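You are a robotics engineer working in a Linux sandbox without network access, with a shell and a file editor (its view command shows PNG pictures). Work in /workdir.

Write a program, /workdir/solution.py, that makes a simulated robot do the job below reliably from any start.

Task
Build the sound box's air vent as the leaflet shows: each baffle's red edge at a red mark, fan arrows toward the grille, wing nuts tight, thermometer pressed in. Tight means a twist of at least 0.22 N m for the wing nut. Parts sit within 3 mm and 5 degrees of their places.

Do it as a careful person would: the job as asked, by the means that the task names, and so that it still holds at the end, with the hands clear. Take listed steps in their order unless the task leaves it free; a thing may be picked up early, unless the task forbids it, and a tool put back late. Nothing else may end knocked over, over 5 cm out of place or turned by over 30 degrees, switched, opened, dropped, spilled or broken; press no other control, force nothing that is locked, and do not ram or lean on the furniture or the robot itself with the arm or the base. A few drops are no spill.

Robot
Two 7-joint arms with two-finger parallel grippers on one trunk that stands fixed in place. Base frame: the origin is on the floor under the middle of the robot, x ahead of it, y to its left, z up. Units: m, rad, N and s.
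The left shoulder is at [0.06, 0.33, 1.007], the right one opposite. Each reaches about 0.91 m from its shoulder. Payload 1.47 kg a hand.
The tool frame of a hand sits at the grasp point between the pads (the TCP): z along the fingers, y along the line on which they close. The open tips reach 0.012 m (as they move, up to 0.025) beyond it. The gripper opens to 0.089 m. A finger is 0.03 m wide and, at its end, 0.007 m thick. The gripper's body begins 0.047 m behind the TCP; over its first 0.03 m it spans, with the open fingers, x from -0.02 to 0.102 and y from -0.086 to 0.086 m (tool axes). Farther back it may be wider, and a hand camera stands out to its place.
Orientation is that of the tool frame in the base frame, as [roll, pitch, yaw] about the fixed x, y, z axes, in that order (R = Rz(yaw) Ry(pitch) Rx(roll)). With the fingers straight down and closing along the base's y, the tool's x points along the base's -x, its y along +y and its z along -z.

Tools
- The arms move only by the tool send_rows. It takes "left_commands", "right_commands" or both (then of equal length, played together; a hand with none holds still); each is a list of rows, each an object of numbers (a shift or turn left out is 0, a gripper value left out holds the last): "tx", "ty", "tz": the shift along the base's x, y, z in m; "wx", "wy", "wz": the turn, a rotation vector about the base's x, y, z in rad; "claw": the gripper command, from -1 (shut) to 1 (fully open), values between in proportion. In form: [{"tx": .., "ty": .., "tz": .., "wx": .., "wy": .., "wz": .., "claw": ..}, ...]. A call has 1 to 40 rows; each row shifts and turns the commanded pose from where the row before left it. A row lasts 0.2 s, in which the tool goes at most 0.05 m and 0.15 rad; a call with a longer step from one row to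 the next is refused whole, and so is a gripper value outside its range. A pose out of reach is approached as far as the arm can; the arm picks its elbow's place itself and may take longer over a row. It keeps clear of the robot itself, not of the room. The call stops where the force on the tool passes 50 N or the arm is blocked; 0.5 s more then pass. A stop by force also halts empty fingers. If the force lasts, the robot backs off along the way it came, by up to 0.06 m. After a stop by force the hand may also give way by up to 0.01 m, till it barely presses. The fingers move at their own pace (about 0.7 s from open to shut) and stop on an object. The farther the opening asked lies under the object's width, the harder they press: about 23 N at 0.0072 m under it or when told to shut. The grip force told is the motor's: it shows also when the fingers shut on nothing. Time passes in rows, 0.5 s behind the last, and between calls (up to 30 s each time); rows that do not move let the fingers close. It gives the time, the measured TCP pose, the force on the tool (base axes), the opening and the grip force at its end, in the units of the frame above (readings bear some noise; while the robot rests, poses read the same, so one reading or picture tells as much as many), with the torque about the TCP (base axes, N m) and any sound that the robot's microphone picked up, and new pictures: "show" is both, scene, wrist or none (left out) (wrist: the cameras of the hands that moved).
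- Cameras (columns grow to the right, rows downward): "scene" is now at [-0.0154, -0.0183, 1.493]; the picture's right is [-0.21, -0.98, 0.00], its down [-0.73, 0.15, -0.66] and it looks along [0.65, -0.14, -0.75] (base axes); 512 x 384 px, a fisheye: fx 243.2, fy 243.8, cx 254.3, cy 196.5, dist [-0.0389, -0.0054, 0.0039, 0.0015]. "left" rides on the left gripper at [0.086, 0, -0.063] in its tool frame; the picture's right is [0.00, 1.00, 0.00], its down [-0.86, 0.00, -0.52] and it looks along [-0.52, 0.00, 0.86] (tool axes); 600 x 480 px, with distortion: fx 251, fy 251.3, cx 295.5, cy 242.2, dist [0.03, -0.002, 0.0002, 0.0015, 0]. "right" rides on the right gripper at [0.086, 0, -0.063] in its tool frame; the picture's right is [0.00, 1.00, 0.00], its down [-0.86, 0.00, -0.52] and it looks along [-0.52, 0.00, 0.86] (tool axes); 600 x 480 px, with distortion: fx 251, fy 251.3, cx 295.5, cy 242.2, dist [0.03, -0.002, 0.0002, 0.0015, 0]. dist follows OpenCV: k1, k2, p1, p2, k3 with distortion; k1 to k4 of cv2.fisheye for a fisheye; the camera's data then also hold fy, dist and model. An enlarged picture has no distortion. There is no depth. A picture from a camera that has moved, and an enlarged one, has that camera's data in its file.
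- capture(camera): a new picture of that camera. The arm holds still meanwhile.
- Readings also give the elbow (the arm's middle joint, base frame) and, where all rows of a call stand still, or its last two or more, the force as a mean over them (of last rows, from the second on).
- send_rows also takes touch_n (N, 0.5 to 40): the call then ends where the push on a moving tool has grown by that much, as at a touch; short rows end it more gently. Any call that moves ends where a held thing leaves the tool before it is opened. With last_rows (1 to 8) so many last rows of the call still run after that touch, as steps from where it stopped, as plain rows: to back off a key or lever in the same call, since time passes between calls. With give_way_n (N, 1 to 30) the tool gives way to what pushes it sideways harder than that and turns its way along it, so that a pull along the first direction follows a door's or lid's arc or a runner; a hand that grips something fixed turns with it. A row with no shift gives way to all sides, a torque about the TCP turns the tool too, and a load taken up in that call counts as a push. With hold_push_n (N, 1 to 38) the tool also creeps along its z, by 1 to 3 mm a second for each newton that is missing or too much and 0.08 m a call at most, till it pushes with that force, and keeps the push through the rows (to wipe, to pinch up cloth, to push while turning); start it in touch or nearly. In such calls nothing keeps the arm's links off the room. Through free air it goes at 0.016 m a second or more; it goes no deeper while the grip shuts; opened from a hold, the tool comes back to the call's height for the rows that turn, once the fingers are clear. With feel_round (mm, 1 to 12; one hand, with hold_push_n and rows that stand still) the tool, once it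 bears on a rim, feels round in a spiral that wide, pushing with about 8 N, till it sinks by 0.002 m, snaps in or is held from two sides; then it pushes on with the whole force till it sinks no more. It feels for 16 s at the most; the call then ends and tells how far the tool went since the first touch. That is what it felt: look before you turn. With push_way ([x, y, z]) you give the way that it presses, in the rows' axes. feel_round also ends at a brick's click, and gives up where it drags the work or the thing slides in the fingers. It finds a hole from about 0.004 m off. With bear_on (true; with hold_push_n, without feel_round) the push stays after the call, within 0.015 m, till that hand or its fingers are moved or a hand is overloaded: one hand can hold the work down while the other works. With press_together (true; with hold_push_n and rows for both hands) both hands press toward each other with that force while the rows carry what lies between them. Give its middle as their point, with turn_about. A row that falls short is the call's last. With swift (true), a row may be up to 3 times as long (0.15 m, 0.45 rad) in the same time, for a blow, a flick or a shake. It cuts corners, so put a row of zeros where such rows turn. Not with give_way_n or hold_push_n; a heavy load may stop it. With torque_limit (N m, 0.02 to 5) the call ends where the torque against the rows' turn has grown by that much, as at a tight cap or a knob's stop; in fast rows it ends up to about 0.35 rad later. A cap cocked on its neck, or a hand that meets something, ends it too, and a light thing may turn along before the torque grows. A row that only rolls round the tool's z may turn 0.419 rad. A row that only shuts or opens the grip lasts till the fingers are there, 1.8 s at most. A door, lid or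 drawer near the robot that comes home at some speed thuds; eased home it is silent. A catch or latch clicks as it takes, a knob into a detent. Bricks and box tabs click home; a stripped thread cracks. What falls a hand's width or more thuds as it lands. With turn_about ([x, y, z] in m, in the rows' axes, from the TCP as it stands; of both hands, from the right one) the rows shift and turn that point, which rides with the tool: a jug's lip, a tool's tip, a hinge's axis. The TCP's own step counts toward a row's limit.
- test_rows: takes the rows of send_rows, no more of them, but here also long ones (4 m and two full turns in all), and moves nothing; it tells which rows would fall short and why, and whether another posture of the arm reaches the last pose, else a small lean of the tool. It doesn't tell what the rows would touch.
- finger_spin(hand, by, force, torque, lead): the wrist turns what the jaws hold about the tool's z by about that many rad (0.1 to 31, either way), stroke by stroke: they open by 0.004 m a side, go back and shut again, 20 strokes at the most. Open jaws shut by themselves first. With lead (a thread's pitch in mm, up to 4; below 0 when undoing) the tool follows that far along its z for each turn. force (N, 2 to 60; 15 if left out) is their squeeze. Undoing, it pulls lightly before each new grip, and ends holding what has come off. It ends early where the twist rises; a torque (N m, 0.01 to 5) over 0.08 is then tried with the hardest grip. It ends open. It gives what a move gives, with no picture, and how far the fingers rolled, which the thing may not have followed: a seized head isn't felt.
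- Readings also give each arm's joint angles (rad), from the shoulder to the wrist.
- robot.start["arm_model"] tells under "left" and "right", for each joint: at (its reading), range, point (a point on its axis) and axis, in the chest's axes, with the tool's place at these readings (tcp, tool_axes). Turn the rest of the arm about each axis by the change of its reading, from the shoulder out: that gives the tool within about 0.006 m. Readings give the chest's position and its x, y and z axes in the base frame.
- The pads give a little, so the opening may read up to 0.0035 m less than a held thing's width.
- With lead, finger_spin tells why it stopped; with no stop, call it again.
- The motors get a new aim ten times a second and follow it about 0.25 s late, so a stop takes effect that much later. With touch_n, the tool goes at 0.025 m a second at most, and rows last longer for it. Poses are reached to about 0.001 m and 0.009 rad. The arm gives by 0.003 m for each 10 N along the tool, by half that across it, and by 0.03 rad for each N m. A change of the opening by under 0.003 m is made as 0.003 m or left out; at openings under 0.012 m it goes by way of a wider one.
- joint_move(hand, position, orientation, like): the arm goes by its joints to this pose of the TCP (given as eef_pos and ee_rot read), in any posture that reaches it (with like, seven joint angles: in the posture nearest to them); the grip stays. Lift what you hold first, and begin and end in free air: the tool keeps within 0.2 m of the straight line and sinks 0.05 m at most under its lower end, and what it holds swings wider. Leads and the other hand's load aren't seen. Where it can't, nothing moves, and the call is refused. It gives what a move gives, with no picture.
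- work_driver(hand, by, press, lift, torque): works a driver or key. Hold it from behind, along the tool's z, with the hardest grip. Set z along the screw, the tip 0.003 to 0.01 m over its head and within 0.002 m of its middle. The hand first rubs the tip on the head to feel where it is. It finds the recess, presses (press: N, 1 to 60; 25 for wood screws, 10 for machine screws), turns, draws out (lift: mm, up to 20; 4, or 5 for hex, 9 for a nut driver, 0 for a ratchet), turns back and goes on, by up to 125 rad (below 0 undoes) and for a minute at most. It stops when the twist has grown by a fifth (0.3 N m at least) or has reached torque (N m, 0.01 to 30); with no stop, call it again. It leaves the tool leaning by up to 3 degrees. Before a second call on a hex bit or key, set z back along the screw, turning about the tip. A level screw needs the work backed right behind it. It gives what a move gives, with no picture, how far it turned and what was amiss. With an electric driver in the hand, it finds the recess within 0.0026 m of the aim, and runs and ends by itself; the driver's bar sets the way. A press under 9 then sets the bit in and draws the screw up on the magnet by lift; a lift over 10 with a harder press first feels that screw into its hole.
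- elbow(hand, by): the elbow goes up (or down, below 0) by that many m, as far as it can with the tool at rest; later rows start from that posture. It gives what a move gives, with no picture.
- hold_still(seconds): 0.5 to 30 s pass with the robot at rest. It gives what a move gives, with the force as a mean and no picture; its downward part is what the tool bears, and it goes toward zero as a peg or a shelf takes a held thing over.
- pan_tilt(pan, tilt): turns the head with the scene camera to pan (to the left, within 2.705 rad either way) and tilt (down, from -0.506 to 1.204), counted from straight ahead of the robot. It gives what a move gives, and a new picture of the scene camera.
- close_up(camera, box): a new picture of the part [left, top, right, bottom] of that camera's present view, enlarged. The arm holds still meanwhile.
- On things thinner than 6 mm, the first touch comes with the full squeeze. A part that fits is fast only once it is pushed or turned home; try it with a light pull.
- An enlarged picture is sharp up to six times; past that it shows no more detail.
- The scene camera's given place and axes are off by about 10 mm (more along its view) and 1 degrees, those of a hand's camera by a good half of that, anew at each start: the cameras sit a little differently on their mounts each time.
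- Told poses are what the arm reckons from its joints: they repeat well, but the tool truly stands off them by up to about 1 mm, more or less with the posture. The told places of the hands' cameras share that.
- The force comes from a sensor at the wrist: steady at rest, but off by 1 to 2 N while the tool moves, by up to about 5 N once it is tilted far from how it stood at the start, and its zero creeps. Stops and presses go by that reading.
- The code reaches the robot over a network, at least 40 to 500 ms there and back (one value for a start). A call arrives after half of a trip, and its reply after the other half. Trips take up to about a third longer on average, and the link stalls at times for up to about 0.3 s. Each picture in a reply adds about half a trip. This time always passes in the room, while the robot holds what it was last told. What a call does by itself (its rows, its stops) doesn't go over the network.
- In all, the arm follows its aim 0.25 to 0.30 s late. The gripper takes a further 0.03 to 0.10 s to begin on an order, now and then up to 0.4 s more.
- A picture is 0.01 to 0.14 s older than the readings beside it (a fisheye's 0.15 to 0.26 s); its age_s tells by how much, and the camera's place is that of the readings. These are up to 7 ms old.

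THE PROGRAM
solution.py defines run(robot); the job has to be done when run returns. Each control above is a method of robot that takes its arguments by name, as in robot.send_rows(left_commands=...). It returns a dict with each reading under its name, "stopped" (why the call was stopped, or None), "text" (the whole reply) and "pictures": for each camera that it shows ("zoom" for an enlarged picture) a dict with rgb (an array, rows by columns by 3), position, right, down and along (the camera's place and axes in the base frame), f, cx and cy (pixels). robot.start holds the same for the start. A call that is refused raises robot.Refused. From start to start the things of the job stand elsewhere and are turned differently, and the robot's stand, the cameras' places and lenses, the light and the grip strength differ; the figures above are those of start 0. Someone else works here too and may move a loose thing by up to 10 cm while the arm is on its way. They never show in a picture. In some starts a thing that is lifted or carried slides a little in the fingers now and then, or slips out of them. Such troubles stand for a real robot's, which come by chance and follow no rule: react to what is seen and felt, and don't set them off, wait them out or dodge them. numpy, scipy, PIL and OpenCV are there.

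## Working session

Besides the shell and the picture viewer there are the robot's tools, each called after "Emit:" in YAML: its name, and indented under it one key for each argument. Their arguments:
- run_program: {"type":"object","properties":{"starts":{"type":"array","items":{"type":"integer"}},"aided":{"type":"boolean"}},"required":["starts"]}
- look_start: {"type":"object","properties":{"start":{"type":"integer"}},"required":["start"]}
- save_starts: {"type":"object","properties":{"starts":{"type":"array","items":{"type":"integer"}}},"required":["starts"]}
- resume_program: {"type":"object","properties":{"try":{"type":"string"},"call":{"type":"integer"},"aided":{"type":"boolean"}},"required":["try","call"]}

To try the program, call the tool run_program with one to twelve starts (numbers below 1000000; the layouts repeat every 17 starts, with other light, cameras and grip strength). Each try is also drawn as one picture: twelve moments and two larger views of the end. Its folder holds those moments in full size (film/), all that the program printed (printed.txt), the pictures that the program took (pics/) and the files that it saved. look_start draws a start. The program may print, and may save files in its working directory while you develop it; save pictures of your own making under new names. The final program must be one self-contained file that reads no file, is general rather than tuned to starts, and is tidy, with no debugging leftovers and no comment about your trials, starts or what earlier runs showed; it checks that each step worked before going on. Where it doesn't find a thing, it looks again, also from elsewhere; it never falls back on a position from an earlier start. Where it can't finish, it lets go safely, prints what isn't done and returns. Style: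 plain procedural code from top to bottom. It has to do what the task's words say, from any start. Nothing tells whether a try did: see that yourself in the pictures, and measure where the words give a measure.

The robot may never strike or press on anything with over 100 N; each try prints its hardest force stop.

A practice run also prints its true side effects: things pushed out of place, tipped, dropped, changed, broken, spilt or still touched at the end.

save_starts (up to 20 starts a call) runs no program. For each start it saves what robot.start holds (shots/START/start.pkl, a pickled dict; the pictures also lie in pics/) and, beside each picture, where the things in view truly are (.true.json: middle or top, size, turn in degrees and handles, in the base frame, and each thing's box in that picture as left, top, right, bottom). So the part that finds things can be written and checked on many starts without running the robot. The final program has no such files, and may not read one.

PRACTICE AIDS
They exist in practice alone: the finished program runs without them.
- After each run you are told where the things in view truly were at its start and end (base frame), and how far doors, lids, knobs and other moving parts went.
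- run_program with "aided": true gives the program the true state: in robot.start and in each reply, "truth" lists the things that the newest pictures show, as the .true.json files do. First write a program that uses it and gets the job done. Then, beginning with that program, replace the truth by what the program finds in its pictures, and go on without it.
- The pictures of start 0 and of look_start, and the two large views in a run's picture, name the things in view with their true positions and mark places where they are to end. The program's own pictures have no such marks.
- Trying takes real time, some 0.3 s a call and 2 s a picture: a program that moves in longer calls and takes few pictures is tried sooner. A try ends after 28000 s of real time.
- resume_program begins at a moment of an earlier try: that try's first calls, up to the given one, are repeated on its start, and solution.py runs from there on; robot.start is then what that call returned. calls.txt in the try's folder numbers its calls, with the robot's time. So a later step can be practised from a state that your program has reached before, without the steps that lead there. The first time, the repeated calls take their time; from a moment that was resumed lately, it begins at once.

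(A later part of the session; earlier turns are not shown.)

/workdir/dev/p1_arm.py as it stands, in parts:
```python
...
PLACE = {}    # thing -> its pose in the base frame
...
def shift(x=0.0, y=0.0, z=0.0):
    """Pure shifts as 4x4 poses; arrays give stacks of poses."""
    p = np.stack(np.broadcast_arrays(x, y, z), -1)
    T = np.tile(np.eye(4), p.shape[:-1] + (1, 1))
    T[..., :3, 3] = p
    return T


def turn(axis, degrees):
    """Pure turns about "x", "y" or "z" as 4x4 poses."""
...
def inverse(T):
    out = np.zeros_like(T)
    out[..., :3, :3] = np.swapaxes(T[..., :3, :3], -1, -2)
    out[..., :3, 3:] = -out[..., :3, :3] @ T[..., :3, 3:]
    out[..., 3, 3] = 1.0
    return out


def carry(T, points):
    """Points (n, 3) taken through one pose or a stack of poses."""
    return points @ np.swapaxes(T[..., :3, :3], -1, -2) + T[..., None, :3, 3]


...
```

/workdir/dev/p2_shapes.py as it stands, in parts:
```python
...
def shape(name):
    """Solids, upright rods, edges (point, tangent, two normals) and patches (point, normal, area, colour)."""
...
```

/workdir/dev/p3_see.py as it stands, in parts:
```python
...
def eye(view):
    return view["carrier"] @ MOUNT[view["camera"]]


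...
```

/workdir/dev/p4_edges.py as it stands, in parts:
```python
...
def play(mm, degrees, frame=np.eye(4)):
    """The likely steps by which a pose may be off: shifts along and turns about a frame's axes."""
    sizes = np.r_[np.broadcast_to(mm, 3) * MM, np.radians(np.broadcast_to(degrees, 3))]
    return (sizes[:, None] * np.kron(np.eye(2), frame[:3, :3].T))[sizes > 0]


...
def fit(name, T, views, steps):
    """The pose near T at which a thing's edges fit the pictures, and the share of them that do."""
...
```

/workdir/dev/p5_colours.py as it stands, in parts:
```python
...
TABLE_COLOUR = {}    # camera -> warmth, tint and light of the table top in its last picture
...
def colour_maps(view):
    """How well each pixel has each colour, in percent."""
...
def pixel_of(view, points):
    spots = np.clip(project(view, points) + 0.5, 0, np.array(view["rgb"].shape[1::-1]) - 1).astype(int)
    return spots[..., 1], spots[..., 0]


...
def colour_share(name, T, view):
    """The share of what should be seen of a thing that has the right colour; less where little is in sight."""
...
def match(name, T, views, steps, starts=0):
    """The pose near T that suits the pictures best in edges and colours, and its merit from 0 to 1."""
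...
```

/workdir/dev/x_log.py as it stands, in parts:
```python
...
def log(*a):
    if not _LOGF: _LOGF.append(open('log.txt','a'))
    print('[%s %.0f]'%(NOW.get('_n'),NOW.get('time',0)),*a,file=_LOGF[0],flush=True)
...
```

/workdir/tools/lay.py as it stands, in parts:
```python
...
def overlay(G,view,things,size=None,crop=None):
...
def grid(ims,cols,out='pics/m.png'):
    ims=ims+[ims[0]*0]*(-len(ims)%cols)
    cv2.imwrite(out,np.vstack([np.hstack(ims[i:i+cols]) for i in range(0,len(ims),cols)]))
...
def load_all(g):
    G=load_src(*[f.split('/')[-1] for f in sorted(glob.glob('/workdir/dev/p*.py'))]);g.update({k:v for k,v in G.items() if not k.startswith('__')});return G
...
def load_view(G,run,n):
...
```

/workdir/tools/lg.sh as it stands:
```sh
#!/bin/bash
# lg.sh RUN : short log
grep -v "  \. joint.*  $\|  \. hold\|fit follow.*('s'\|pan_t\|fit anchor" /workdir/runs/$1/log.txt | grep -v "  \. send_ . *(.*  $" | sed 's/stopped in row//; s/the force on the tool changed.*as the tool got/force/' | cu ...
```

```bash
cd /workdir; tools/lg.sh 029_start60 190 | awk '/352 850/{f=1} f' | grep -v "thermometer\|touch_n': 6\|touch_n': 12" | cut -c1-185 | head -62; cat tools/show.py
```

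```text
[352 850] TROUBLE the fingers did not close on the wing nut
[377 901] SEARCH wing nut 1 [371, 374, 377] ['0.80', '0.80', '0.80'] (612.7 -24.7 730.1 | -0.0 0.0 -91.8) ERR(-0.3 -0.7 0.6 yaw 0 tilt 0/0) 4.6s
[377 901] STEP 8 screw_on_nut () real 1433 cpu 223 MB 271
[377 901] PLAN  wing nut 2 right to None cost 1.0 grasp (17.5 0.0 31.9 | 180.0 -20.0 0.0) 1.4s
[384 917] fit follow wing nut 2 [('r', 384)] share 0.98 d (-0.5 -0.1 -0.0 | 0.0 0.0 -0.3) ERR(-1.4 0.4 -0.4 yaw -1 tilt 0/0)
[386 924]   . send_ r {'touch_n': 4} (767.0 -248.9 821.5 | 179.8 -20.1 -2.3) F [0.5, -0.2, 0.1] M [0.05, 0.08, 0.02] w 20.5 g 0.2  
[394 939]   . send_ r {'touch_n': 5} (574.1 88.6 789.5 | 179.9 -20.0 29.6) F [0.6, -0.7, 0.1] M [0.1, 0.07, 0.06] w 3.1 g 24.4  
[395 942]   . send_ r {'touch_n': 5} (574.3 88.9 761.7 | 180.0 -20.0 29.6) F [-0.2, -1.3, 3.7] M [0.04, 0.16, 0.06] w 3.1 g 25.2  
[395 942] LOWER wing nut 2 -0.7
[397 946] PLAN  wing nut 2 left to duct cost 0.3 grasp (24.5 -0.0 28.2 | 180.0 0.0 180.0) 0.2s
[408 968] fit follow wing nut 2 [('l', 408)] share 0.88 d (-0.3 0.8 -0.0 | -0.1 -0.0 -1.0) ERR(-0.8 -0.3 0.5 yaw -1 tilt 0/0)
[410 974]   . send_ l {'touch_n': 4} (581.1 92.5 759.2 | 180.0 0.1 -151.1) F [-0.5, 0.3, 0.7] M [-0.03, -0.06, -0.01] w 20.5 g 0.0  
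[417 987] fit follow duct [('l', 417)] share 0.94 d (-1.5 -0.7 -0.0 | 0.1 0.1 -0.8) ERR(-2.3 -0.9 0.3 yaw -1 tilt 0/0)
[423 998] fit sight_stud stud [('l', 420), ('l', 422)] share 0.82 d (-1.4 -0.0 -0.0 | 0.0 0.0 0.0) 
[424 1001]   . send_ l {'touch_n': 4} (680.9 197.3 884.0 | -179.9 -0.1 4.1) F [-0.1, 0.4, 0.7] M [-0.05, -0.01, -0.01] w 3.1 g 25.5  
[425 1004]   . send_ l {'touch_n': 3} (680.7 197.6 878.4 | -179.9 -0.1 4.1) F [-0.1, 0.3, 0.9] M [-0.03, 0.0, -0.01] w 3.1 g 25.0 STOP  8 (left hand): force 
[426 1006]   . send_ l {'touch_n': 2} (680.7 197.6 878.4 | -179.9 -0.1 4.1) F [-0.1, 0.5, 0.6] M [-0.08, 0.01, -0.01] w 3.1 g 24.9 STOP  3 (left hand): force 
[435 1018] fit follow wing nut 2 [('l', 435)] share 0.93 d (-0.1 -0.1 -0.0 | -0.0 -0.0 -0.1) ERR(0.4 -1.1 0.5 yaw -0 tilt 0/0)
[437 1025]   . send_ l {'touch_n': 4} (706.9 199.1 886.8 | -179.9 -0.1 4.1) F [-0.3, 0.3, 0.9] M [-0.03, -0.03, -0.01] w 20.1 g 0.0  
[440 1030]   . send_ l {'torque_limit': 0.12} (705.6 198.3 886.9 | 180.0 -0.1 -101.4) F [-3.7, 1.2, 4.7] M [-0.02, 0.07, 0.02] w 3.1 g 25.9  
[444 1039]   . send_ l {'torque_limit': 0.12} (706.7 199.5 884.7 | 179.9 0.1 -96.1) F [0.4, 2.5, 0.7] M [-0.01, 0.0, -0.01] w 3.1 g 25.5  
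[448 1048]   . send_ l {'torque_limit': 0.12} (706.8 199.7 886.0 | 179.9 0.1 -96.3) F [0.5, 2.9, 0.9] M [-0.07, 0.0, 0.01] w 3.1 g 25.3  
[452 1057]   . send_ l {'torque_limit': 0.12} (707.0 199.9 884.9 | 179.9 0.1 -96.2) F [0.1, 2.7, 2.1] M [0.0, -0.05, 0.0] w 3.1 g 25.5  
[456 1066]   . send_ l {'torque_limit': 0.12} (706.9 199.9 884.7 | -179.9 0.2 -96.2) F [0.1, 2.8, 0.7] M [0.03, -0.01, 0.01] w 3.1 g 25.8  
[460 1075]   . send_ l {'torque_limit': 0.12} (706.8 199.9 884.5 | -179.8 0.2 -96.3) F [0.3, 2.7, 0.7] M [-0.02, -0.04, 0.0] w 3.1 g 25.7  
[464 1084]   . send_ l {'torque_limit': 0.12} (706.3 199.5 885.0 | -179.7 -0.1 -96.5) F [-0.6, 2.8, 3.3] M [-0.03, -0.02, 0.0] w 3.1 g 25.6  
[468 1093]   . send_ l {'torque_limit': 0.12} (706.6 199.5 884.5 | -179.8 0.1 -96.4) F [0.2, 2.9, 0.7] M [-0.02, 0.0, 0.0] w 3.1 g 25.3  
[472 1102]   . send_ l {'torque_limit': 0.12} (706.7 199.8 884.9 | -179.9 -0.1 -96.5) F [-0.4, 2.6, 2.9] M [-0.01, -0.02, -0.01] w 3.1 g 25.4  
[476 1111]   . send_ l {'torque_limit': 0.12} (707.0 200.2 883.2 | -179.8 0.0 -96.6) F [0.6, 2.7, 0.7] M [0.02, -0.01, -0.02] w 3.1 g 25.4  
[480 1120]   . send_ l {'torque_limit': 0.12} (705.9 199.6 883.2 | -179.7 0.1 -96.4) F [-0.4, 3.0, 3.3] M [-0.09, 0.01, 0.01] w 3.1 g 25.0  
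[484 1128]   . send_ l {'torque_limit': 0.12} (706.0 199.4 882.8 | -179.8 0.1 -6.5) F [0.3, 0.4, 0.7] M [-0.09, 0.03, -0.16] w 3.1 g 25.8 STOP  6 (left hand): the torque grew by the amo
[496 1148] fit follow wing nut 2 [('l', 496)] share 0.83 d (0.2 -0.1 -0.0 | -0.1 0.0 -0.5) ERR(-0.3 -1.1 0.9 yaw -1 tilt 0/0)
[496 1148] STEP 9 screw_on_nut () real 1662 cpu 229 MB 271
[507 1175]   . send_ r {'touch_n': 3} (607.1 -21.4 765.0 | -179.9 -15.1 -30.1) F [0.6, 0.1, 0.3] M [0.02, 0.1, -0.02] w 0.0 g 22.4 STOP  14 (right hand): force 
[508 1179]   . send_ r {'hold_push_n': 4, 'push_way': [0, 0, -1]} (549.1 -21.1 757.4 | -179.7 -15.3 -30.2) F [2.9, -0.7, 3.8] M [0.07, 0.07, -0.01] w 0.0 g 22.5  
[521 1198] SEARCH wing nut 1 [515, 518, 521] ['0.69', '0.68', '0.68'] (605.1 -24.6 739.9 | 112.0 0.0 -96.1) ERR(-0.7 0.4 1.4 yaw -0 tilt 112/112) 5.1s
[521 1198] SEARCH wing nut 1 [515, 518, 521] ['0.74', '0.73', '0.73'] (604.7 -24.5 740.9 | 116.6 -1.3 -96.6) ERR(-0.7 0.4 1.7 yaw -1 tilt 117/112) 14.0s
[521 1198] PLAN  wing nut 1 right to None cost 7.9 grasp (0.0 26.0 14.4 | -0.0 -73.0 90.0) 3.0s
[527 1222] fit follow wing nut 1 [('r', 527)] share 0.90 d (0.0 -0.0 -0.1 | 0.0 0.0 -0.3) ERR(-0.7 0.4 1.5 yaw -1 tilt 117/112)
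[529 1229]   . send_ r {'touch_n': 4} (581.1 -20.7 755.0 | -178.9 9.8 173.4) F [-0.3, -0.3, 3.5] M [0.13, 0.19, 0.05] w 52.1 g 0.7  
[532 1235] TROUBLE the fingers did not close on the wing nut
[558 1283] SEARCH wing nut 1 [552, 555, 558] ['0.79', '0.79', '0.79'] (610.0 -22.9 739.5 | 112.0 -0.0 -15.2) ERR(-0.3 0.6 0.9 yaw -0 tilt 112/112) 8.8s
[558 1283] STEP 9 screw_on_nut () real 1789 cpu 263 MB 271
[565 1304]   . send_ r {'touch_n': 3} (602.9 -33.6 766.7 | 164.9 -0.1 119.9) F [0.5, -0.2, 1.4] M [0.14, 0.04, 0.02] w 0.0 g 19.8 STOP  13 (right hand): force 
[566 1308]   . send_ r {'hold_push_n': 4, 'push_way': [0, 0, -1]} (544.1 -33.9 754.5 | 164.5 0.0 119.7) F [3.4, -0.5, 4.3] M [0.03, 0.06, 0.01] w 0.0 g 19.6  
[579 1328] SEARCH wing nut 1 [573, 576, 579] ['0.64', '0.64', '0.64'] (609.8 -23.0 739.4 | 112.0 0.0 -15.4) ERR(-0.5 0.5 0.8 yaw -0 tilt 112/112) 8.5s
[579 1328] SEARCH wing nut 1 [573, 576, 579] ['0.68', '0.68', '0.65'] (610.0 -23.4 740.2 | 113.2 3.0 -14.9) ERR(-0.4 0.3 1.5 yaw 0 tilt 113/112) 17.0s
[585 1357]   . send_ r {'touch_n': 3} (602.9 -33.7 766.7 | 165.0 -0.2 119.8) F [0.4, 0.0, 1.0] M [0.1, 0.06, 0.02] w 0.0 g 23.0 STOP  13 (right hand): force 
[586 1361]   . send_ r {'hold_push_n': 4, 'push_way': [0, 0, -1]} (544.6 -34.7 754.6 | 164.6 0.0 119.6) F [3.5, -0.9, 4.7] M [-0.03, 0.05, 0.01] w 0.0 g 23.0  
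[599 1382] SEARCH wing nut 1 [593, 596, 599] ['0.65', '0.65', '0.65'] (609.7 -23.7 739.3 | 112.0 0.0 -15.5) ERR(-0.7 -0.2 0.7 yaw 0 tilt 112/112) 6.9s
[599 1382] SEARCH wing nut 1 [593, 596, 599] ['0.65', '0.64', '0.62'] (609.8 -24.1 740.1 | 112.7 2.8 -14.8) ERR(-0.6 -0.5 1.4 yaw 1 tilt 113/112) 9.9s
[606 1415]   . send_ r {'touch_n': 3} (602.4 -27.8 768.9 | -165.1 0.3 -119.8) F [0.5, 0.0, 1.1] M [0.1, 0.1, 0.0] w 0.0 g 20.5 STOP  12 (right hand): force 
[607 1419]   . send_ r {'hold_push_n': 4, 'push_way': [0, 0, -1]} (544.0 -28.7 754.5 | -164.7 0.1 -119.8) F [3.5, 0.2, 4.4] M [-0.02, 0.11, 0.0] w 0.0 g 20.0  
[620 1439] SEARCH wing nut 1 [614, 617, 620] ['0.74', '0.73', '0.69'] (610.4 -23.7 740.8 | 111.9 -0.0 -16.9) ERR(-0.1 -0.2 2.2 yaw 0 tilt 112/99) 4.7s
[627 1461]   . send_ r {'touch_n': 3} (602.8 -28.3 768.0 | -164.9 0.2 -120.0) F [0.4, -0.3, 0.9] M [0.04, 0.09, -0.02] w 0.0 g 21.3 STOP  13 (right hand): force 
[628 1465]   . send_ r {'hold_push_n': 4, 'push_way': [0, 0, -1]} (544.8 -28.4 754.5 | -164.7 0.3 -119.9) F [3.1, -0.6, 4.1] M [0.01, 0.02, 0.03] w 0.0 g 21.5  
[641 1485] SEARCH wing nut 1 [635, 638, 641] ['0.74', '0.74', '0.74'] (610.6 -23.8 740.8 | 111.9 -0.0 -17.3) ERR(-1.1 -0.2 2.3 yaw -0 tilt 112/99) 5.6s
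[648 1508]   . send_ r {'touch_n': 3} (603.2 -28.2 768.3 | -165.0 0.2 -119.9) F [0.4, -0.2, 0.7] M [0.04, 0.07, -0.01] w 0.0 g 22.8 STOP  13 (right hand): force 
[649 1512]   . send_ r {'hold_push_n': 4, 'push_way': [0, 0, -1]} (544.8 -28.6 754.8 | -164.7 0.3 -119.8) F [2.9, -0.5, 4.2] M [0.02, 0.04, 0.03] w 0.0 g 22.8  
[662 1532] SEARCH wing nut 1 [656, 659, 662] ['0.74', '0.74', '0.74'] (610.8 -23.8 740.9 | 111.9 0.0 -16.9) ERR(-0.8 -0.3 2.4 yaw 0 tilt 112/99) 4.1s
[669 1554]   . send_ r {'touch_n': 3} (603.0 -28.8 768.2 | -165.2 -0.1 -119.9) F [0.4, -0.1, 0.7] M [0.04, 0.07, -0.01] w 0.0 g 23.0 STOP  12 (right hand): force 
[670 1558]   . send_ r {'hold_push_n': 4, 'push_way': [0, 0, -1]} (545.0 -28.4 754.4 | -164.9 0.1 -119.8) F [3.1, -0.2, 4.4] M [0.03, 0.04, 0.02] w 0.0 g 22.7  
"""show.py cols size run:n[:thing,thing] ... -> pics/m.png (things as known before that picture)"""
import sys;sys.path.insert(0,'tools')
from lay import *
G=load_all(globals());ims=[];run=None
for a in sys.argv[3:]:
    p=a.split(':')
    if 'start' in p[0]: run=p.pop(0)
    v=load_view(G,run,int(p[0]));th=[(n,T) for n,T in PLACE.items() if len(p)>1 and (p[1]=='all' or any(n.startswith(k) for k in p[1].split(',')))]
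    ims.append(label(overlay(G,v,th,int(sys.argv[2])),f'{run} {p[0]} {v["camera"]}'))
grid(ims,int(sys.argv[1]))
```

```bash
cd /workdir; export OMP_NUM_THREADS=1; grep "^\[5\(29\|30\|31\) " runs/029_start60/log.txt | cut -c1-170; python3 tools/show.py 3 500 029_start56:488 491 494 506 812 029_start60:527:wing
```

```text
[529 1229]   . send_ r {'touch_n': 4} (581.1 -20.7 755.0 | -178.9 9.8 173.4) F [-0.3, -0.3, 3.5] M [0.13, 0.19, 0.05] w 52.1 g 0.7  
[530 1231]   . send_ r  (581.8 -19.8 757.8 | -178.8 10.0 173.5) F [-0.8, 0.9, 6.9] M [0.04, -0.03, 0.01] w 0.0 g 22.5  
[531 1233]   . send_ r  (581.6 -20.1 758.0 | -178.8 10.0 173.5) F [0.7, -0.5, -0.1] M [0.09, 0.1, 0.0] w 52.4 g 0.0  
```

View /workdir/pics/m.png

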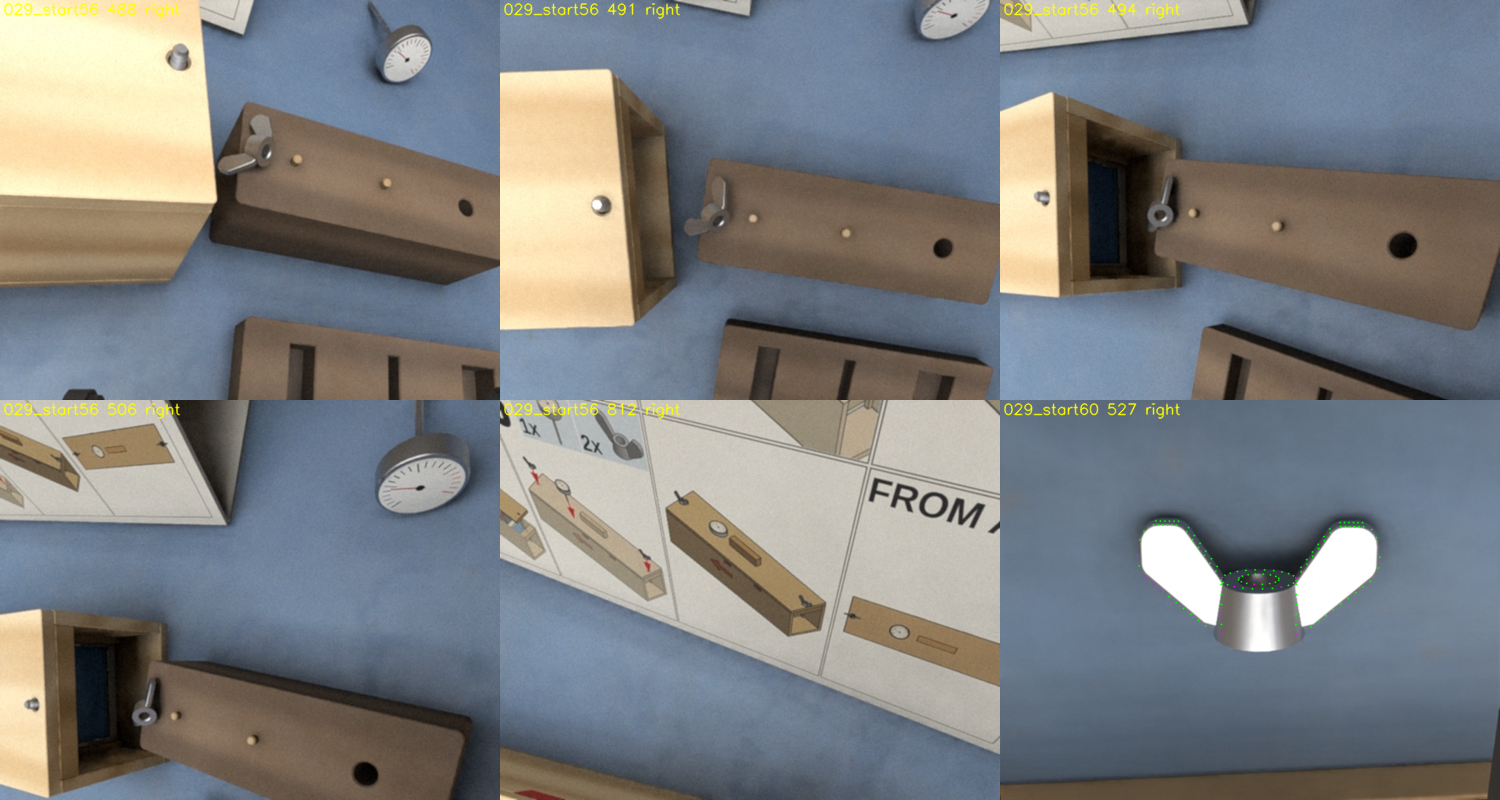

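```bash
cd /workdir; cat dev/p4_edges.py dev/p5_colours.py
```

```text
# ---------------------------------------------------------------- fitting a shape to the edges in pictures

def behind(boxes, T, points, origin, margin):
    """Which points are hidden from an origin by boxes that stand at T."""
    points, origin = ((points - T[:3, 3]) @ T[:3, :3]).T[:, None], (origin - T[:3, 3]) @ T[:3, :3]
    low, high = ((ends.T[..., None] - points) / (origin[:, None, None] - points + 1e-9)
                 for ends in (boxes[:, 0] - margin, boxes[:, 1] + margin))
    enter, leave = np.minimum(low, high).max(0), np.maximum(low, high).min(0)
    return ((enter < leave) & (leave > 0) & (enter < 1)).any(0)


def finger_boxes(width):
    half, tip = width / 2 / MM, fingertip(width) / MM
    boxes = np.array([[[-15, half, tip - 38], [15, half + 7, tip]], [[-9, half, tip - 38], [9, half + 13, tip - 9]],
                      [[-17, half + 1, -60], [17, half + 28, tip - 34]], [[-30, 0, -110], [30, half + 45, -42]]])
    return np.sort(np.r_[boxes, boxes * [1, -1, 1]], axis=1) * MM


def behind_arms(view, points, margin):
    origin, hidden = eye(view)[:3, 3], np.zeros(len(points), bool)
    for hand, (pose, width, q) in view["arms"].items():
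        hidden |= behind(finger_boxes(width), pose, points, origin, margin)
        if hand != view["camera"]:
            _, centres, radii = forward(hand, q)
            palm, sizes = hand_balls(width)
            centres = np.r_[centres[0], carry(pose, palm[sizes > 0.018])] - origin
            along = np.clip(unit(points - origin) @ centres.T, 0, np.linalg.norm(points - origin, axis=1)[:, None])
            squared = np.sum(centres ** 2, 1) + along ** 2 - 2 * along * (unit(points - origin) @ centres.T)
            hidden |= np.any(squared < (np.r_[radii, sizes[sizes > 0.018]] + margin) ** 2, 1)
    return hidden


def in_sight(name, T, view, points):
    """Which of a thing's points lie in the picture with nothing known in front of them."""
    origin, points = eye(view)[:3, 3], carry(T, points)
    spots = project(view, points)
    seen = np.all((spots > 4) & (spots < np.array(view["rgb"].shape[1::-1]) - 5), 1)
    for other, place in dict(PLACE, **{name: T}).items():
        seen[seen] = ~behind(shape(other)["screens"], place, points[seen], origin, -0.3 * MM)
    seen[seen] = ~behind_arms(view, points[seen], 0.6 * MM)
    return seen


def outline(name, T, view):
    """The points of a thing's edges that a picture should show, and the edges' normals in the picture."""
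    origin = carry(inverse(T), eye(view)[None, :3, 3])[0]
    edges = shape(name)["edges"]
    a, b = (np.sum((origin - edges[:, :3]) * edges[:, k:k + 3], 1) for k in (6, 9))
    sharp = np.linalg.norm(edges[:, 6:9], axis=1) > 0.9
    lines = [edges[(a * b < 0) | (sharp & (a > 0)), :6]]
    for (low, high, radius), side in itertools.product(shape(name)["rods"], (1, -1)):
        if np.hypot(*origin[:2]) > 1.2 * radius:
            angle = np.arctan2(origin[1], origin[0]) + side * np.arccos(radius / np.hypot(*origin[:2]))
            lines.append([[radius * np.cos(angle), radius * np.sin(angle), z, 0, 0, 1] for z in spread(low, high, min(2.5 * MM, (high - low) / 6))])
    lines = np.concatenate(lines)
    lines = lines[in_sight(name, T, view, lines[:, :3])]
    run = unit(project(view, carry(T, lines[:, :3] + 0.1 * MM * lines[:, 3:])) - project(view, carry(T, lines[:, :3])))
    return lines[:, :3], run[:, ::-1] * [1, -1]


def across(view, T, points, normals):
    """Where edge points fall in the picture, counted along the edges' normals."""
    return np.sum(project(view, carry(T, points)) * normals, -1)


def tolerance(view, T, points):
    """By how many pixels a true edge may miss its place in the shape."""
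    return np.hypot(0.5, 0.25 * MM * view["f"] / carry(inverse(eye(view)) @ T, points)[:, 2])


def edge_strength(view, T, points, normals, reach):
    """How clearly the picture shows an edge of the right direction, pixel by pixel to both sides of each point."""
    if "slopes" not in view:
        smooth = cv2.GaussianBlur(np.log(view["rgb"].astype(np.float32) + 20.0), (0, 0), 1.0)
        smooth -= 0.5 * smooth.mean(2, keepdims=True)
        view["slopes"] = [cv2.Sobel(smooth, -1, k, 1 - k, scale=0.125) for k in (1, 0)]
    run = normals[:, None, ::-1] * [1, -1]
    line = project(view, carry(T, points))[:, None] + np.arange(-reach, reach + 1)[:, None] * normals[:, None]
    dx, dy = (np.mean([cv2.remap(slope, (line + k * run).astype(np.float32), None, cv2.INTER_LINEAR)
                       for k in (-2, 0, 2)], 0) for slope in view["slopes"])
    nx, ny = normals.T[:, :, None, None]
    return np.maximum(np.linalg.norm(dx * nx + dy * ny, axis=2) - 1.5 * np.linalg.norm(dx * ny - dy * nx, axis=2), 0)


def peaks_of(strength):
    """The worth (0 to 1) of each peak of edge strength, and its offset from the middle to a part of a pixel."""
    before, here, after = strength[:, :-2], strength[:, 1:-1], strength[:, 2:]
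    worth = ((here > before) & (here >= after)) * here ** 2 / (here ** 2 + 0.008 ** 2 + 0.01 * here)
    part = 0.5 * (after - before) / np.maximum(2 * here - before - after, 1e-9)
    return worth, np.arange(here.shape[1]) - here.shape[1] // 2 + np.clip(part, -0.5, 0.5)


def matches(name, T, view, slack):
    """Edge points, their normals, where the nearest clear edges lie, their worth and their tolerance."""
    points, normals = outline(name, T, view)
    if not len(points):
        return points, normals, np.zeros(0), np.zeros(0), np.zeros(0)
    sigma = tolerance(view, T, points)
    worth, offset = peaks_of(edge_strength(view, T, points, normals, int(2.5 * slack * sigma.max()) + 2))
    best = np.arange(len(points)), np.argmax(worth * np.exp(-0.5 * (offset / (slack * sigma[:, None])) ** 2), 1)
    return points, normals, across(view, T, points, normals) + offset[best], worth[best], sigma


def play(mm, degrees, frame=np.eye(4)):
    """The likely steps by which a pose may be off: shifts along and turns about a frame's axes."""
    sizes = np.r_[np.broadcast_to(mm, 3) * MM, np.radians(np.broadcast_to(degrees, 3))]
    return (sizes[:, None] * np.kron(np.eye(2), frame[:3, :3].T))[sizes > 0]


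def snap(name, T, views, steps):
    """The mix of steps with which most of a thing's edges fall on edges of the pictures."""
    lines = []
    for view in views:
        points, normals = outline(name, T, view)
        if len(points):
            rate = (across(view, nudge(T, 0.01 * steps), points, normals) - across(view, T, points, normals)) / 0.01
            scale = np.linalg.norm(rate, axis=0).mean()
            worth, _ = peaks_of(edge_strength(view, T, points, normals, int(min(4 * scale + 6, 200))))
            lines.append((rate, scale, tolerance(view, T, points).mean(), worth))
    chance = np.random.default_rng(0)
    best = np.zeros((1, len(steps)))
    for scatter in (1.3, 0.5, 0.25, 0.12, 0.06, 0.03):
        mixes = np.r_[best, best[np.arange(1500) % len(best)] + scatter * chance.normal(size=(1500, len(steps)))]
        score = -0.5 * np.sum(mixes ** 2, 1)
        for rate, scale, sigma, worth in lines:
            width = max(sigma, 0.15 * scatter * scale)
            wide = np.max([np.roll(worth, k, 1) * np.exp(-0.5 * (k / width) ** 2)
                           for k in range(-int(2 * width + 1), int(2 * width + 2))], 0)
            wide[:, [0, -1]] = 0
            index = np.clip(mixes @ rate + worth.shape[1] / 2, 0, worth.shape[1] - 1).astype(int)
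            score += wide[np.arange(len(wide)), index].sum(1)
        best = mixes[np.argsort(-score)[:int(4 + 30 * scatter)]]
    return best[0]


def fit(name, T, views, steps):
    """The pose near T at which a thing's edges fit the pictures, and the share of them that do."""
    mix, share = snap(name, T, views, steps), 0.0
    for slack in (3.0, 2.0, 1.5, 1.2):
        pose = nudge(T, mix @ steps)
        normal, pull, hits = np.eye(len(steps)), -mix, []
        for view in views:
            points, normals, found, worth, sigma = matches(name, pose, view, slack)
            here = across(view, pose, points, normals)
            rate = (across(view, nudge(T, mix @ steps + 0.01 * steps), points, normals) - here) / (0.01 * sigma)
            miss = (found - here) / sigma
            weight = 0.3 * worth / (1 + (miss / slack) ** 2) ** 2
            normal, pull = normal + (rate * weight) @ rate.T, pull + rate @ (weight * miss)
            hits += list((worth > 0.25) & (np.abs(miss) < 2.0))
        mix = mix + np.linalg.solve(normal, pull)
        share = np.sum(hits) / max(len(hits), 20 * len(views))
    return nudge(T, mix @ steps), share


def anchor(view, name):
    """Corrects a picture's viewpoint a little, so that it shows a thing where that is known to be."""
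    seen, share = fit(name, PLACE[name], [view], play((2.5, 2.5, 1.5), (0.15, 0.15, 0.4)))
    view["carrier"] = PLACE[name] @ inverse(seen) @ view["carrier"]
    return share > 0.6


def mount_misses(x, hand, mount, duct, views, found):
    MOUNT[hand], PLACE["duct"] = nudge(mount, x[:6] @ play(5, 0.5)), nudge(duct, x[6:] @ play((20, 20, 0), (0, 0, 2)))
    misses = [(across(view, PLACE["duct"], points, normals) - at) * np.sqrt(worth) / sigma
              for view, (points, normals, at, worth, sigma) in zip(views, found)]
    return np.concatenate(misses + [x])


def fit_mount(hand, views, poses):
    """Finds how a hand's camera sits on it from the duct's poses in its pictures. Tells whether all agree."""
    mount, duct = MOUNT[hand], PLACE["duct"]
    x = np.zeros(9)
    for slack in (1.5, 3.0, 2.0):
        found = [matches("duct", T, view, slack) for T, view in zip(poses, views)]
        x = least_squares(mount_misses, x, args=(hand, mount, duct, views, found), loss="soft_l1").x
        mount_misses(x, hand, mount, duct, views, found)
        poses = [PLACE["duct"]] * len(views)
    agree = min(fit("duct", PLACE["duct"], [view], play(0.2, 0.03))[1] for view in views) > 0.8
    if not agree:
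        MOUNT[hand], PLACE["duct"] = mount, duct
    return agree


# ---------------------------------------------------------------- finding a shape by its colours

COLOURS = {    # ranges of warmth, tint and light, as logarithms and counted from the table top's
    "table": ((-0.10, 0.10), (-0.06, 0.06), (-0.9, 0.4)),
    "wood": ((0.52, 1.20), (-0.22, -0.05), (-0.5, 1.2)),
    "brown": ((0.48, 0.78), (-0.06, 0.08), (-1.6, -0.05)),
    "red": ((1.00, 2.20), (0.55, 1.40), (-1.6, 0.2)),
    "orange": ((1.15, 2.60), (-0.45, 0.35), (-1.4, 0.4)),
    "green": ((-0.15, 0.45), (-1.30, -0.35), (-1.5, 0.5)),
    "blue": ((-0.80, -0.25), (-0.20, 0.05), (-1.4, 0.3)),
    "white": ((0.24, 0.46), (-0.09, 0.04), (0.0, 1.3)),
    "black": ((0.16, 0.44), (-0.10, 0.14), (-3.5, -0.25)),
    "steel": ((0.11, 0.44), (-0.06, 0.06), (-0.9, 1.4))}
TABLE_COLOUR = {}    # camera -> warmth, tint and light of the table top in its last picture
TABLE_RIM = []       # the corners of the table top


def colour_maps(view):
    """How well each pixel has each colour, in percent."""
    if "colours" not in view:
        red, green, blue = cv2.split(np.log(cv2.GaussianBlur(view["rgb"].astype(np.float32), (0, 0), 1.0) + 4.0))
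        looks = np.dstack([red - blue, red + blue - 2 * green, green])
        if view["camera"] in TABLE_COLOUR:
            table = np.all(np.abs(looks - TABLE_COLOUR[view["camera"]]) < [0.09, 0.06, 1.2], 2)
        else:
            table = (looks[..., 0] < min(-0.08, np.percentile(looks[..., 0], 2) + 0.12)) & (green > 3.7)
        if table.mean() > 0.01 or view["camera"] not in TABLE_COLOUR:
            TABLE_COLOUR[view["camera"]] = np.median(looks[table], 0)
        looks -= TABLE_COLOUR[view["camera"]]
        maps = np.full((len(COLOURS),) + green.shape, 100, np.uint8)
        for layer, ranges in zip(maps, COLOURS.values()):
            for values, (low, high), soft in zip(cv2.split(looks), ranges, (0.08, 0.06, 0.3)):
                layer[:] = layer * np.clip(0.7 + np.minimum(values - low, high - values) / soft, 0, 1)
        black = maps[list(COLOURS).index("black")]
        black[(looks[..., 2] < -1.1) & (looks[..., 0] < 0.44) & (np.abs(looks[..., 1]) < 0.25)] = 100
        maps[:, [0, -1]] = maps[:, :, [0, -1]] = 40
        view["colours"] = maps
    return view["colours"]


def colour_map(view, colour):
    return colour_maps(view)[list(COLOURS).index(colour)]


def pixel_of(view, points):
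    spots = np.clip(project(view, points) + 0.5, 0, np.array(view["rgb"].shape[1::-1]) - 1).astype(int)
    return spots[..., 1], spots[..., 0]


def on_level(view, spots, z):
    """The points at height z that pixels show."""
    rays = np.c_[(spots - [view["cx"], view["cy"]]) / view["f"], np.ones(len(spots))] @ eye(view)[:3, :3].T
    return eye(view)[:3, 3] + rays * ((z - eye(view)[2, 3]) / np.minimum(rays[:, 2], -1e-3))[:, None]


def find_table(view):
    top = cv2.morphologyEx((colour_map(view, "table") > 60).astype(np.uint8), cv2.MORPH_OPEN, np.ones((15, 15)))
    _, labels, stats, _ = cv2.connectedComponentsWithStats(top)
    large = 1 + np.flatnonzero(stats[1:, 4] > 0.1 * stats[1:, 4].max())
    rim = cv2.convexHull(cv2.findNonZero(np.isin(labels, large).astype(np.uint8)))
    TABLE_RIM[:] = on_level(view, cv2.approxPolyDP(rim, 4, True)[:, 0], TABLE)


def inside_table(points):
    """How far points lie inside the table's rim."""
    rim = np.array(TABLE_RIM)
    inward = unit(np.cross(np.roll(rim, -1, 0) - rim, UP))
    inward *= np.sign(np.sum((rim.mean(0) - rim) * inward, 1))[:, None]
    return (points @ inward.T - np.sum(rim * inward, 1)).min(-1)


def hull_mask(view, points, margin):
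    mask = np.zeros(view["rgb"].shape[:2], np.uint8)
    corners = cv2.convexHull(project(view, points).astype(np.int32))
    cv2.fillConvexPoly(mask, corners, 1)
    return np.flatnonzero(cv2.polylines(mask, [corners], True, 1, 2 * margin))


def unclaimed_colours(name, view):
    """The colour maps, made undecided beside the table and where other known things account for them."""
    if "on table" not in view:
        rows, columns = view["rgb"].shape[:2]
        spots = np.stack(np.meshgrid(spread(0, columns, 6), spread(0, rows, 6)), 2)
        points = on_level(view, spots.reshape(-1, 2), TABLE)
        free = ((inside_table(points) > 5 * MM) & ~behind_arms(view, points, 5 * MM)).reshape(spots.shape[:2])
        maps = np.maximum(colour_maps(view), (100 - colour_map(view, "table")) // 4)
        view["on table"] = np.where(cv2.resize(free.astype(np.uint8), (columns, rows)), maps, np.uint8(40))
    maps = view["on table"].copy()
    for other, T in PLACE.items():
        if other != name and carry(inverse(eye(view)) @ T, shape(other)["hull"])[:, 2].min() > 0.02:
            mask = hull_mask(view, carry(T, shape(other)["hull"]), 12 if other == "leaflet" else 4)
            for colour, layer in enumerate(maps.reshape(len(maps), -1)):
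                own = other in ("leaflet", "filter", "grille", "fan") or colour in shape(other)["patches"][:, 7]
                layer[mask] = np.clip(layer[mask], 35, 45 if own else 100)
    return maps


def colour_score(patches, poses, view, maps):
    """For each pose: how much of the picture has the colours that the patches ask for, and what share.
    Steel counts only where it faces up, as elsewhere it mirrors what lies around it."""
    seen = (inverse(eye(view)) @ poses).astype(np.float32)
    patches = patches.astype(np.float32)
    x, y, z = (seen[:, k, :3] @ patches[:, :3].T + seen[:, k, 3:] for k in range(3))
    scale = np.float32(view["f"]) / np.maximum(z, 0.01)
    column = np.clip(x * scale + np.float32(view["cx"] + 0.5), 0, maps.shape[2] - 1).astype(np.int32)
    row = np.clip(y * scale + np.float32(view["cy"] + 0.5), 0, maps.shape[1] - 1).astype(np.int32)
    percent = maps.take((patches[:, 7].astype(np.int32) * maps.shape[1] + row) * maps.shape[2] + column)
    origin = inverse(seen)[:, :3, 3]
    facing = origin @ patches[:, 3:6].T - np.sum(patches[:, :3] * patches[:, 3:6], 1)
    area = np.maximum(facing, 0) / np.linalg.norm(origin, axis=1, keepdims=True) * patches[:, 6]
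    area *= (patches[:, 7] != list(COLOURS).index("steel")) | (poses[:, 2, :3] @ patches[:, 3:6].T > 0.25)
    of_colour = (patches[:, 7:] == np.unique(patches[:, 7])).astype(np.float32)
    weight = np.sqrt(area @ of_colour + 1e-12)
    score = np.sum((area * (percent / np.float32(100) - 0.5)) @ of_colour / weight, 1)
    return score, 0.5 + score / (weight.sum(1) + 1e-9)


def colour_share(name, T, view):
    """The share of what should be seen of a thing that has the right colour; less where little is in sight."""
    patches, origin = shape(name)["patches"], carry(inverse(T), eye(view)[None, :3, 3])
    patches = patches[np.sum((origin - patches[:, :3]) * patches[:, 3:6], 1) > 0]
    seen = in_sight(name, T, view, patches[:, :3])
    if not seen.any():
        return 0.0
    return colour_score(patches[seen], T[None], view, colour_maps(view))[1][0] * min(1.0, 5 * seen.mean())


def match(name, T, views, steps, starts=0):
    """The pose near T that suits the pictures best in edges and colours, and its merit from 0 to 1."""
    best = T, 0.0
    mixes = np.r_[np.zeros((1, len(steps))), np.random.default_rng(0).normal(size=(starts, len(steps)))]
    for pose, sizes in zip(nudge(T, mixes @ steps), itertools.cycle([(0.7, 0.5, 0.3, 0.15), (0.3, 0.2)])):
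        for size in sizes:
            pose, share = fit(name, pose, views, size * steps)
        merit = share * np.mean([colour_share(name, pose, view) for view in views])
        if merit > best[1] + 0.02:
            best = pose, merit
        if merit > 0.85:
            break
    return best


def joint_score(patches, poses, views, maps):
    return sum(colour_score(patches, poses, view, layers)[0] for view, layers in zip(views, maps))


def colour_fit(patches, T, views, maps, steps):
    chance = np.random.default_rng(0)
    for scatter in np.geomspace(1.0, 0.15, 2 * len(steps) - 1):
        poses = np.r_[T[None], nudge(T, scatter * chance.normal(size=(120, len(steps))) @ steps)]
        T = poses[np.argmax(joint_score(patches, poses, views, maps))]
    return T


def guesses(patches, view, maps, stances):
    """Poses, in the given stances at any heading, that put some patch on a pixel of its colour."""
    chance, poses = np.random.default_rng(0), [np.zeros((0, 4, 4))]
    for colour in np.unique(patches[:, 7]):
        spots = np.argwhere(cv2.erode(maps[int(colour)], np.ones((2, 2))) > 60)[:, ::-1]
        spots = spots[inside_table(on_level(view, spots, stances[0, 2, 3] + patches[:, 2].mean())) > -0.03]
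        if len(spots):
            T = turn("z", chance.uniform(0, 360, 20000)) @ chance.choice(stances, 20000)
            points = carry(T, chance.choice(patches[patches[:, 7] == colour, :3], 20000)[:, None])[:, 0]
            T[:, :3, 3] += on_level(view, chance.choice(spots, 20000), points[:, 2]) - points
            poses.append(T[inside_table(T[:, :3, 3]) > 0])
    return np.concatenate(poses)


def best_by_place(poses, scores, size, each):
    """Poses in the order of their scores, but only so many out of each square of the table."""
    poses = poses[np.argsort(-scores)]
    cell = np.floor(poses[:, :2, 3] / size) @ [1000, 1]
    keep = [np.flatnonzero(cell == k)[:each] for k in np.unique(cell)]
    return poses[np.sort(np.concatenate(keep))] if keep else poses


def search(name, views, stances, tilt=0.0, tries=9):
    """The poses at which pictures may show a thing, each with its merit, the best first."""
    patches, radius = shape(name)["patches"], shape(name)["radius"]
    maps = [unclaimed_colours(name, view) for view in views]
    poses = np.concatenate([guesses(patches, view, layers, stances) for view, layers in zip(views, maps)])
    few = np.concatenate([np.random.default_rng(0).permutation(patches[patches[:, 7] == colour])[:24]
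                          for colour in np.unique(patches[:, 7])])
    for some, keep in ((few, 4000), (patches, 1500)):
        scores = np.concatenate([joint_score(some, batch, views, maps) for batch in np.array_split(poses, 16)])
        poses = best_by_place(poses, scores, 2 * radius, keep // 4)[:keep]
    size, found = np.clip(0.1 * radius / MM, 3, 12), []
    while len(poses) and len(found) < tries:
        T = colour_fit(patches, poses[0], views, maps, play((size, size, tilt / 2), (tilt, tilt, 6 + tilt / 2)))
        found.append(match(name, T, views, play((size, size, 1.5 + tilt / 2), (0.4 + tilt / 2, 0.4 + tilt / 2, 9)) * 0.7))
        if sum(apart(found[-1][0], other, 0.0) < radius for other, _ in found) > 0.4 * tries:
            poses = poses[np.linalg.norm((poses - poses[0])[:, :3, 3], axis=1) > radius]
        else:
            poses = poses[np.linalg.norm(carry(poses - poses[0], radius * np.eye(3)), axis=2).max(1) > 0.3 * radius]
    return sorted(found, key=lambda item: -item[1]) or [(np.eye(4), 0.0)]


def stances_of(name):
    """The ways in which a thing rests on the table or in its holder, apart from place and heading."""
    if kind(name) in PLATES:
        poses = [shift(z=(PLATES[kind(name)][1] + 3) * MM)]
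    elif kind(name) == "wing nut":
        poses = combine(shift(z=[0.06, 0.0, 0.022, 0.114]), shift(z=[0.0, 6.8 * MM]) @ turn("x", [0.0, 112.0]))
    elif name == "thermometer":
        poses = shift(z=np.array([21.6, 21, 6, 76, 127]) * MM) @ turn("x", [72.7, 91, 180, 0, 0])
    elif name == "leaflet":
        poses = [shift(z=0.1365) @ turn("x", 60.0)]
    else:
        poses = [np.eye(4)]
    return shift(z=TABLE) @ np.array(poses)


def fallen_stances(name):
    """Ways in which a thing may lie after a fall: flat or anyhow, on the table or on something else."""
    chance = np.random.default_rng(0)
    poses = np.tile(turn("y", 90.0 * (kind(name) in PLATES)), (6000, 1, 1))
    poses[1000:, :3, :3] = Rotation.from_quat(chance.normal(size=(5000, 4))).as_matrix()
    lowest = carry(poses, shape(name)["hull"])[..., 2].min(1)
    return shift(z=TABLE - lowest + np.maximum(chance.uniform(-0.06, 0.115, 6000), 0)) @ poses
```

```bash
cd /workdir; export OMP_NUM_THREADS=1; cat tools/look.py; cat > /tmp/d2.py <<'E'
import sys;sys.path.insert(0,'tools')
from lay import *
G=load_all(globals())
V=[load_view(G,'029_start56',n) for n in (488,491,494)]
n='wing nut 1';T=shift(.7124,-.2381,.7953)@turn('z',150.)@turn('x',120.)
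T,m=match(n,T,V,play(3,15),40);print(m,T[:3,3],Rotation.from_matrix(T[:3,:3]).as_euler('xyz',degrees=True),np.degrees(np.arccos(T[2,2])))
print([round(colour_share(n,T,v),2) for v in V],[round(fit(n,T,[v],play(.2,.2))[1],2) for v in V],V[0]['rgb'].shape)
print(PLACE['leaflet'].round(3),carry(PLACE['leaflet'],np.array([[.21,-.148,0],[-.21,-.148,0]])))
for v in V:
    P=shape(n)['patches'];o=carry(inverse(T),eye(v)[None,:3,3]);P=P[np.sum((o-P[:,:3])*P[:,3:6],1)>0]
    r,g,b=np.log(cv2.GaussianBlur(v['rgb'].astype(np.float32),(0,0),1.)+4)[pixel_of(v,carry(T,P[:,:3]))].T;v.pop('colours',0);colour_maps(v)
    L=np.c_[r-b,r+b-2*g,g]-TABLE_COLOUR['right'];print(np.percentile(L,[10,50,90],axis=0).T.round(2).tolist())
grid([overlay(G,v,[(n,T)],450,1.3) for v in V],3)
E
python3 /tmp/d2.py
```

```text
"""look.py run name n1,n2,n3 [crop]: redo the search of look_for, draw the best"""
import sys,time;sys.path.insert(0,'tools')
from lay import *
G=load_all(globals());run,name=sys.argv[1:3]
V=[load_view(G,run,int(n)) for n in sys.argv[3].split(',')];t=time.time()
print([(t['name'],t['centre'],t['yaw'],t['tilt']) for t in NOW.get('truth') or [] if kind(name) in t['name'] and 'holder' not in t['name']])
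f=search(name,V,stances_of(name));print(['%.2f'%m for _,m in f],time.time()-t)
g=search(name,V,fallen_stances(name),12.0,15);print(['%.2f'%m for _,m in g],time.time()-t)
T,m=max(f+g,key=lambda i:i[1]);print(np.round(T,3))
grid([overlay(G,v,[(name,T)],500) for v in V]+[overlay(G,v,[(name,T)],500,float(sys.argv[4])) for v in V if len(sys.argv)>4],3)
0.38835577946156263 [ 0.71126277 -0.23666382  0.79783076] [114.004488    12.15299927 150.05054753] 113.43392265459448
[np.float32(0.59), np.float32(0.5), np.float32(0.88)] [np.float64(0.68), np.float64(0.55), np.float64(0.58)] (479, 600, 3)
[[-0.064  0.497 -0.865  0.935]
 [-0.998 -0.033  0.055 -0.033]
 [-0.001  0.867  0.499  0.867]
 [ 0.     0.     0.     1.   ]] [[ 0.84845185 -0.23726999  0.7388912 ]
 [ 0.87531163  0.18186991  0.73943931]]
[[0.41, 0.42, 0.59], [-0.05, -0.04, -0.01], [-0.13, 0.05, 0.1]]
[[0.42, 0.44, 0.57], [-0.05, -0.02, 0.0], [-0.37, -0.28, -0.15]]
[[0.29, 0.34, 0.45], [-0.02, 0.0, 0.02], [-0.54, -0.31, -0.02]]
```

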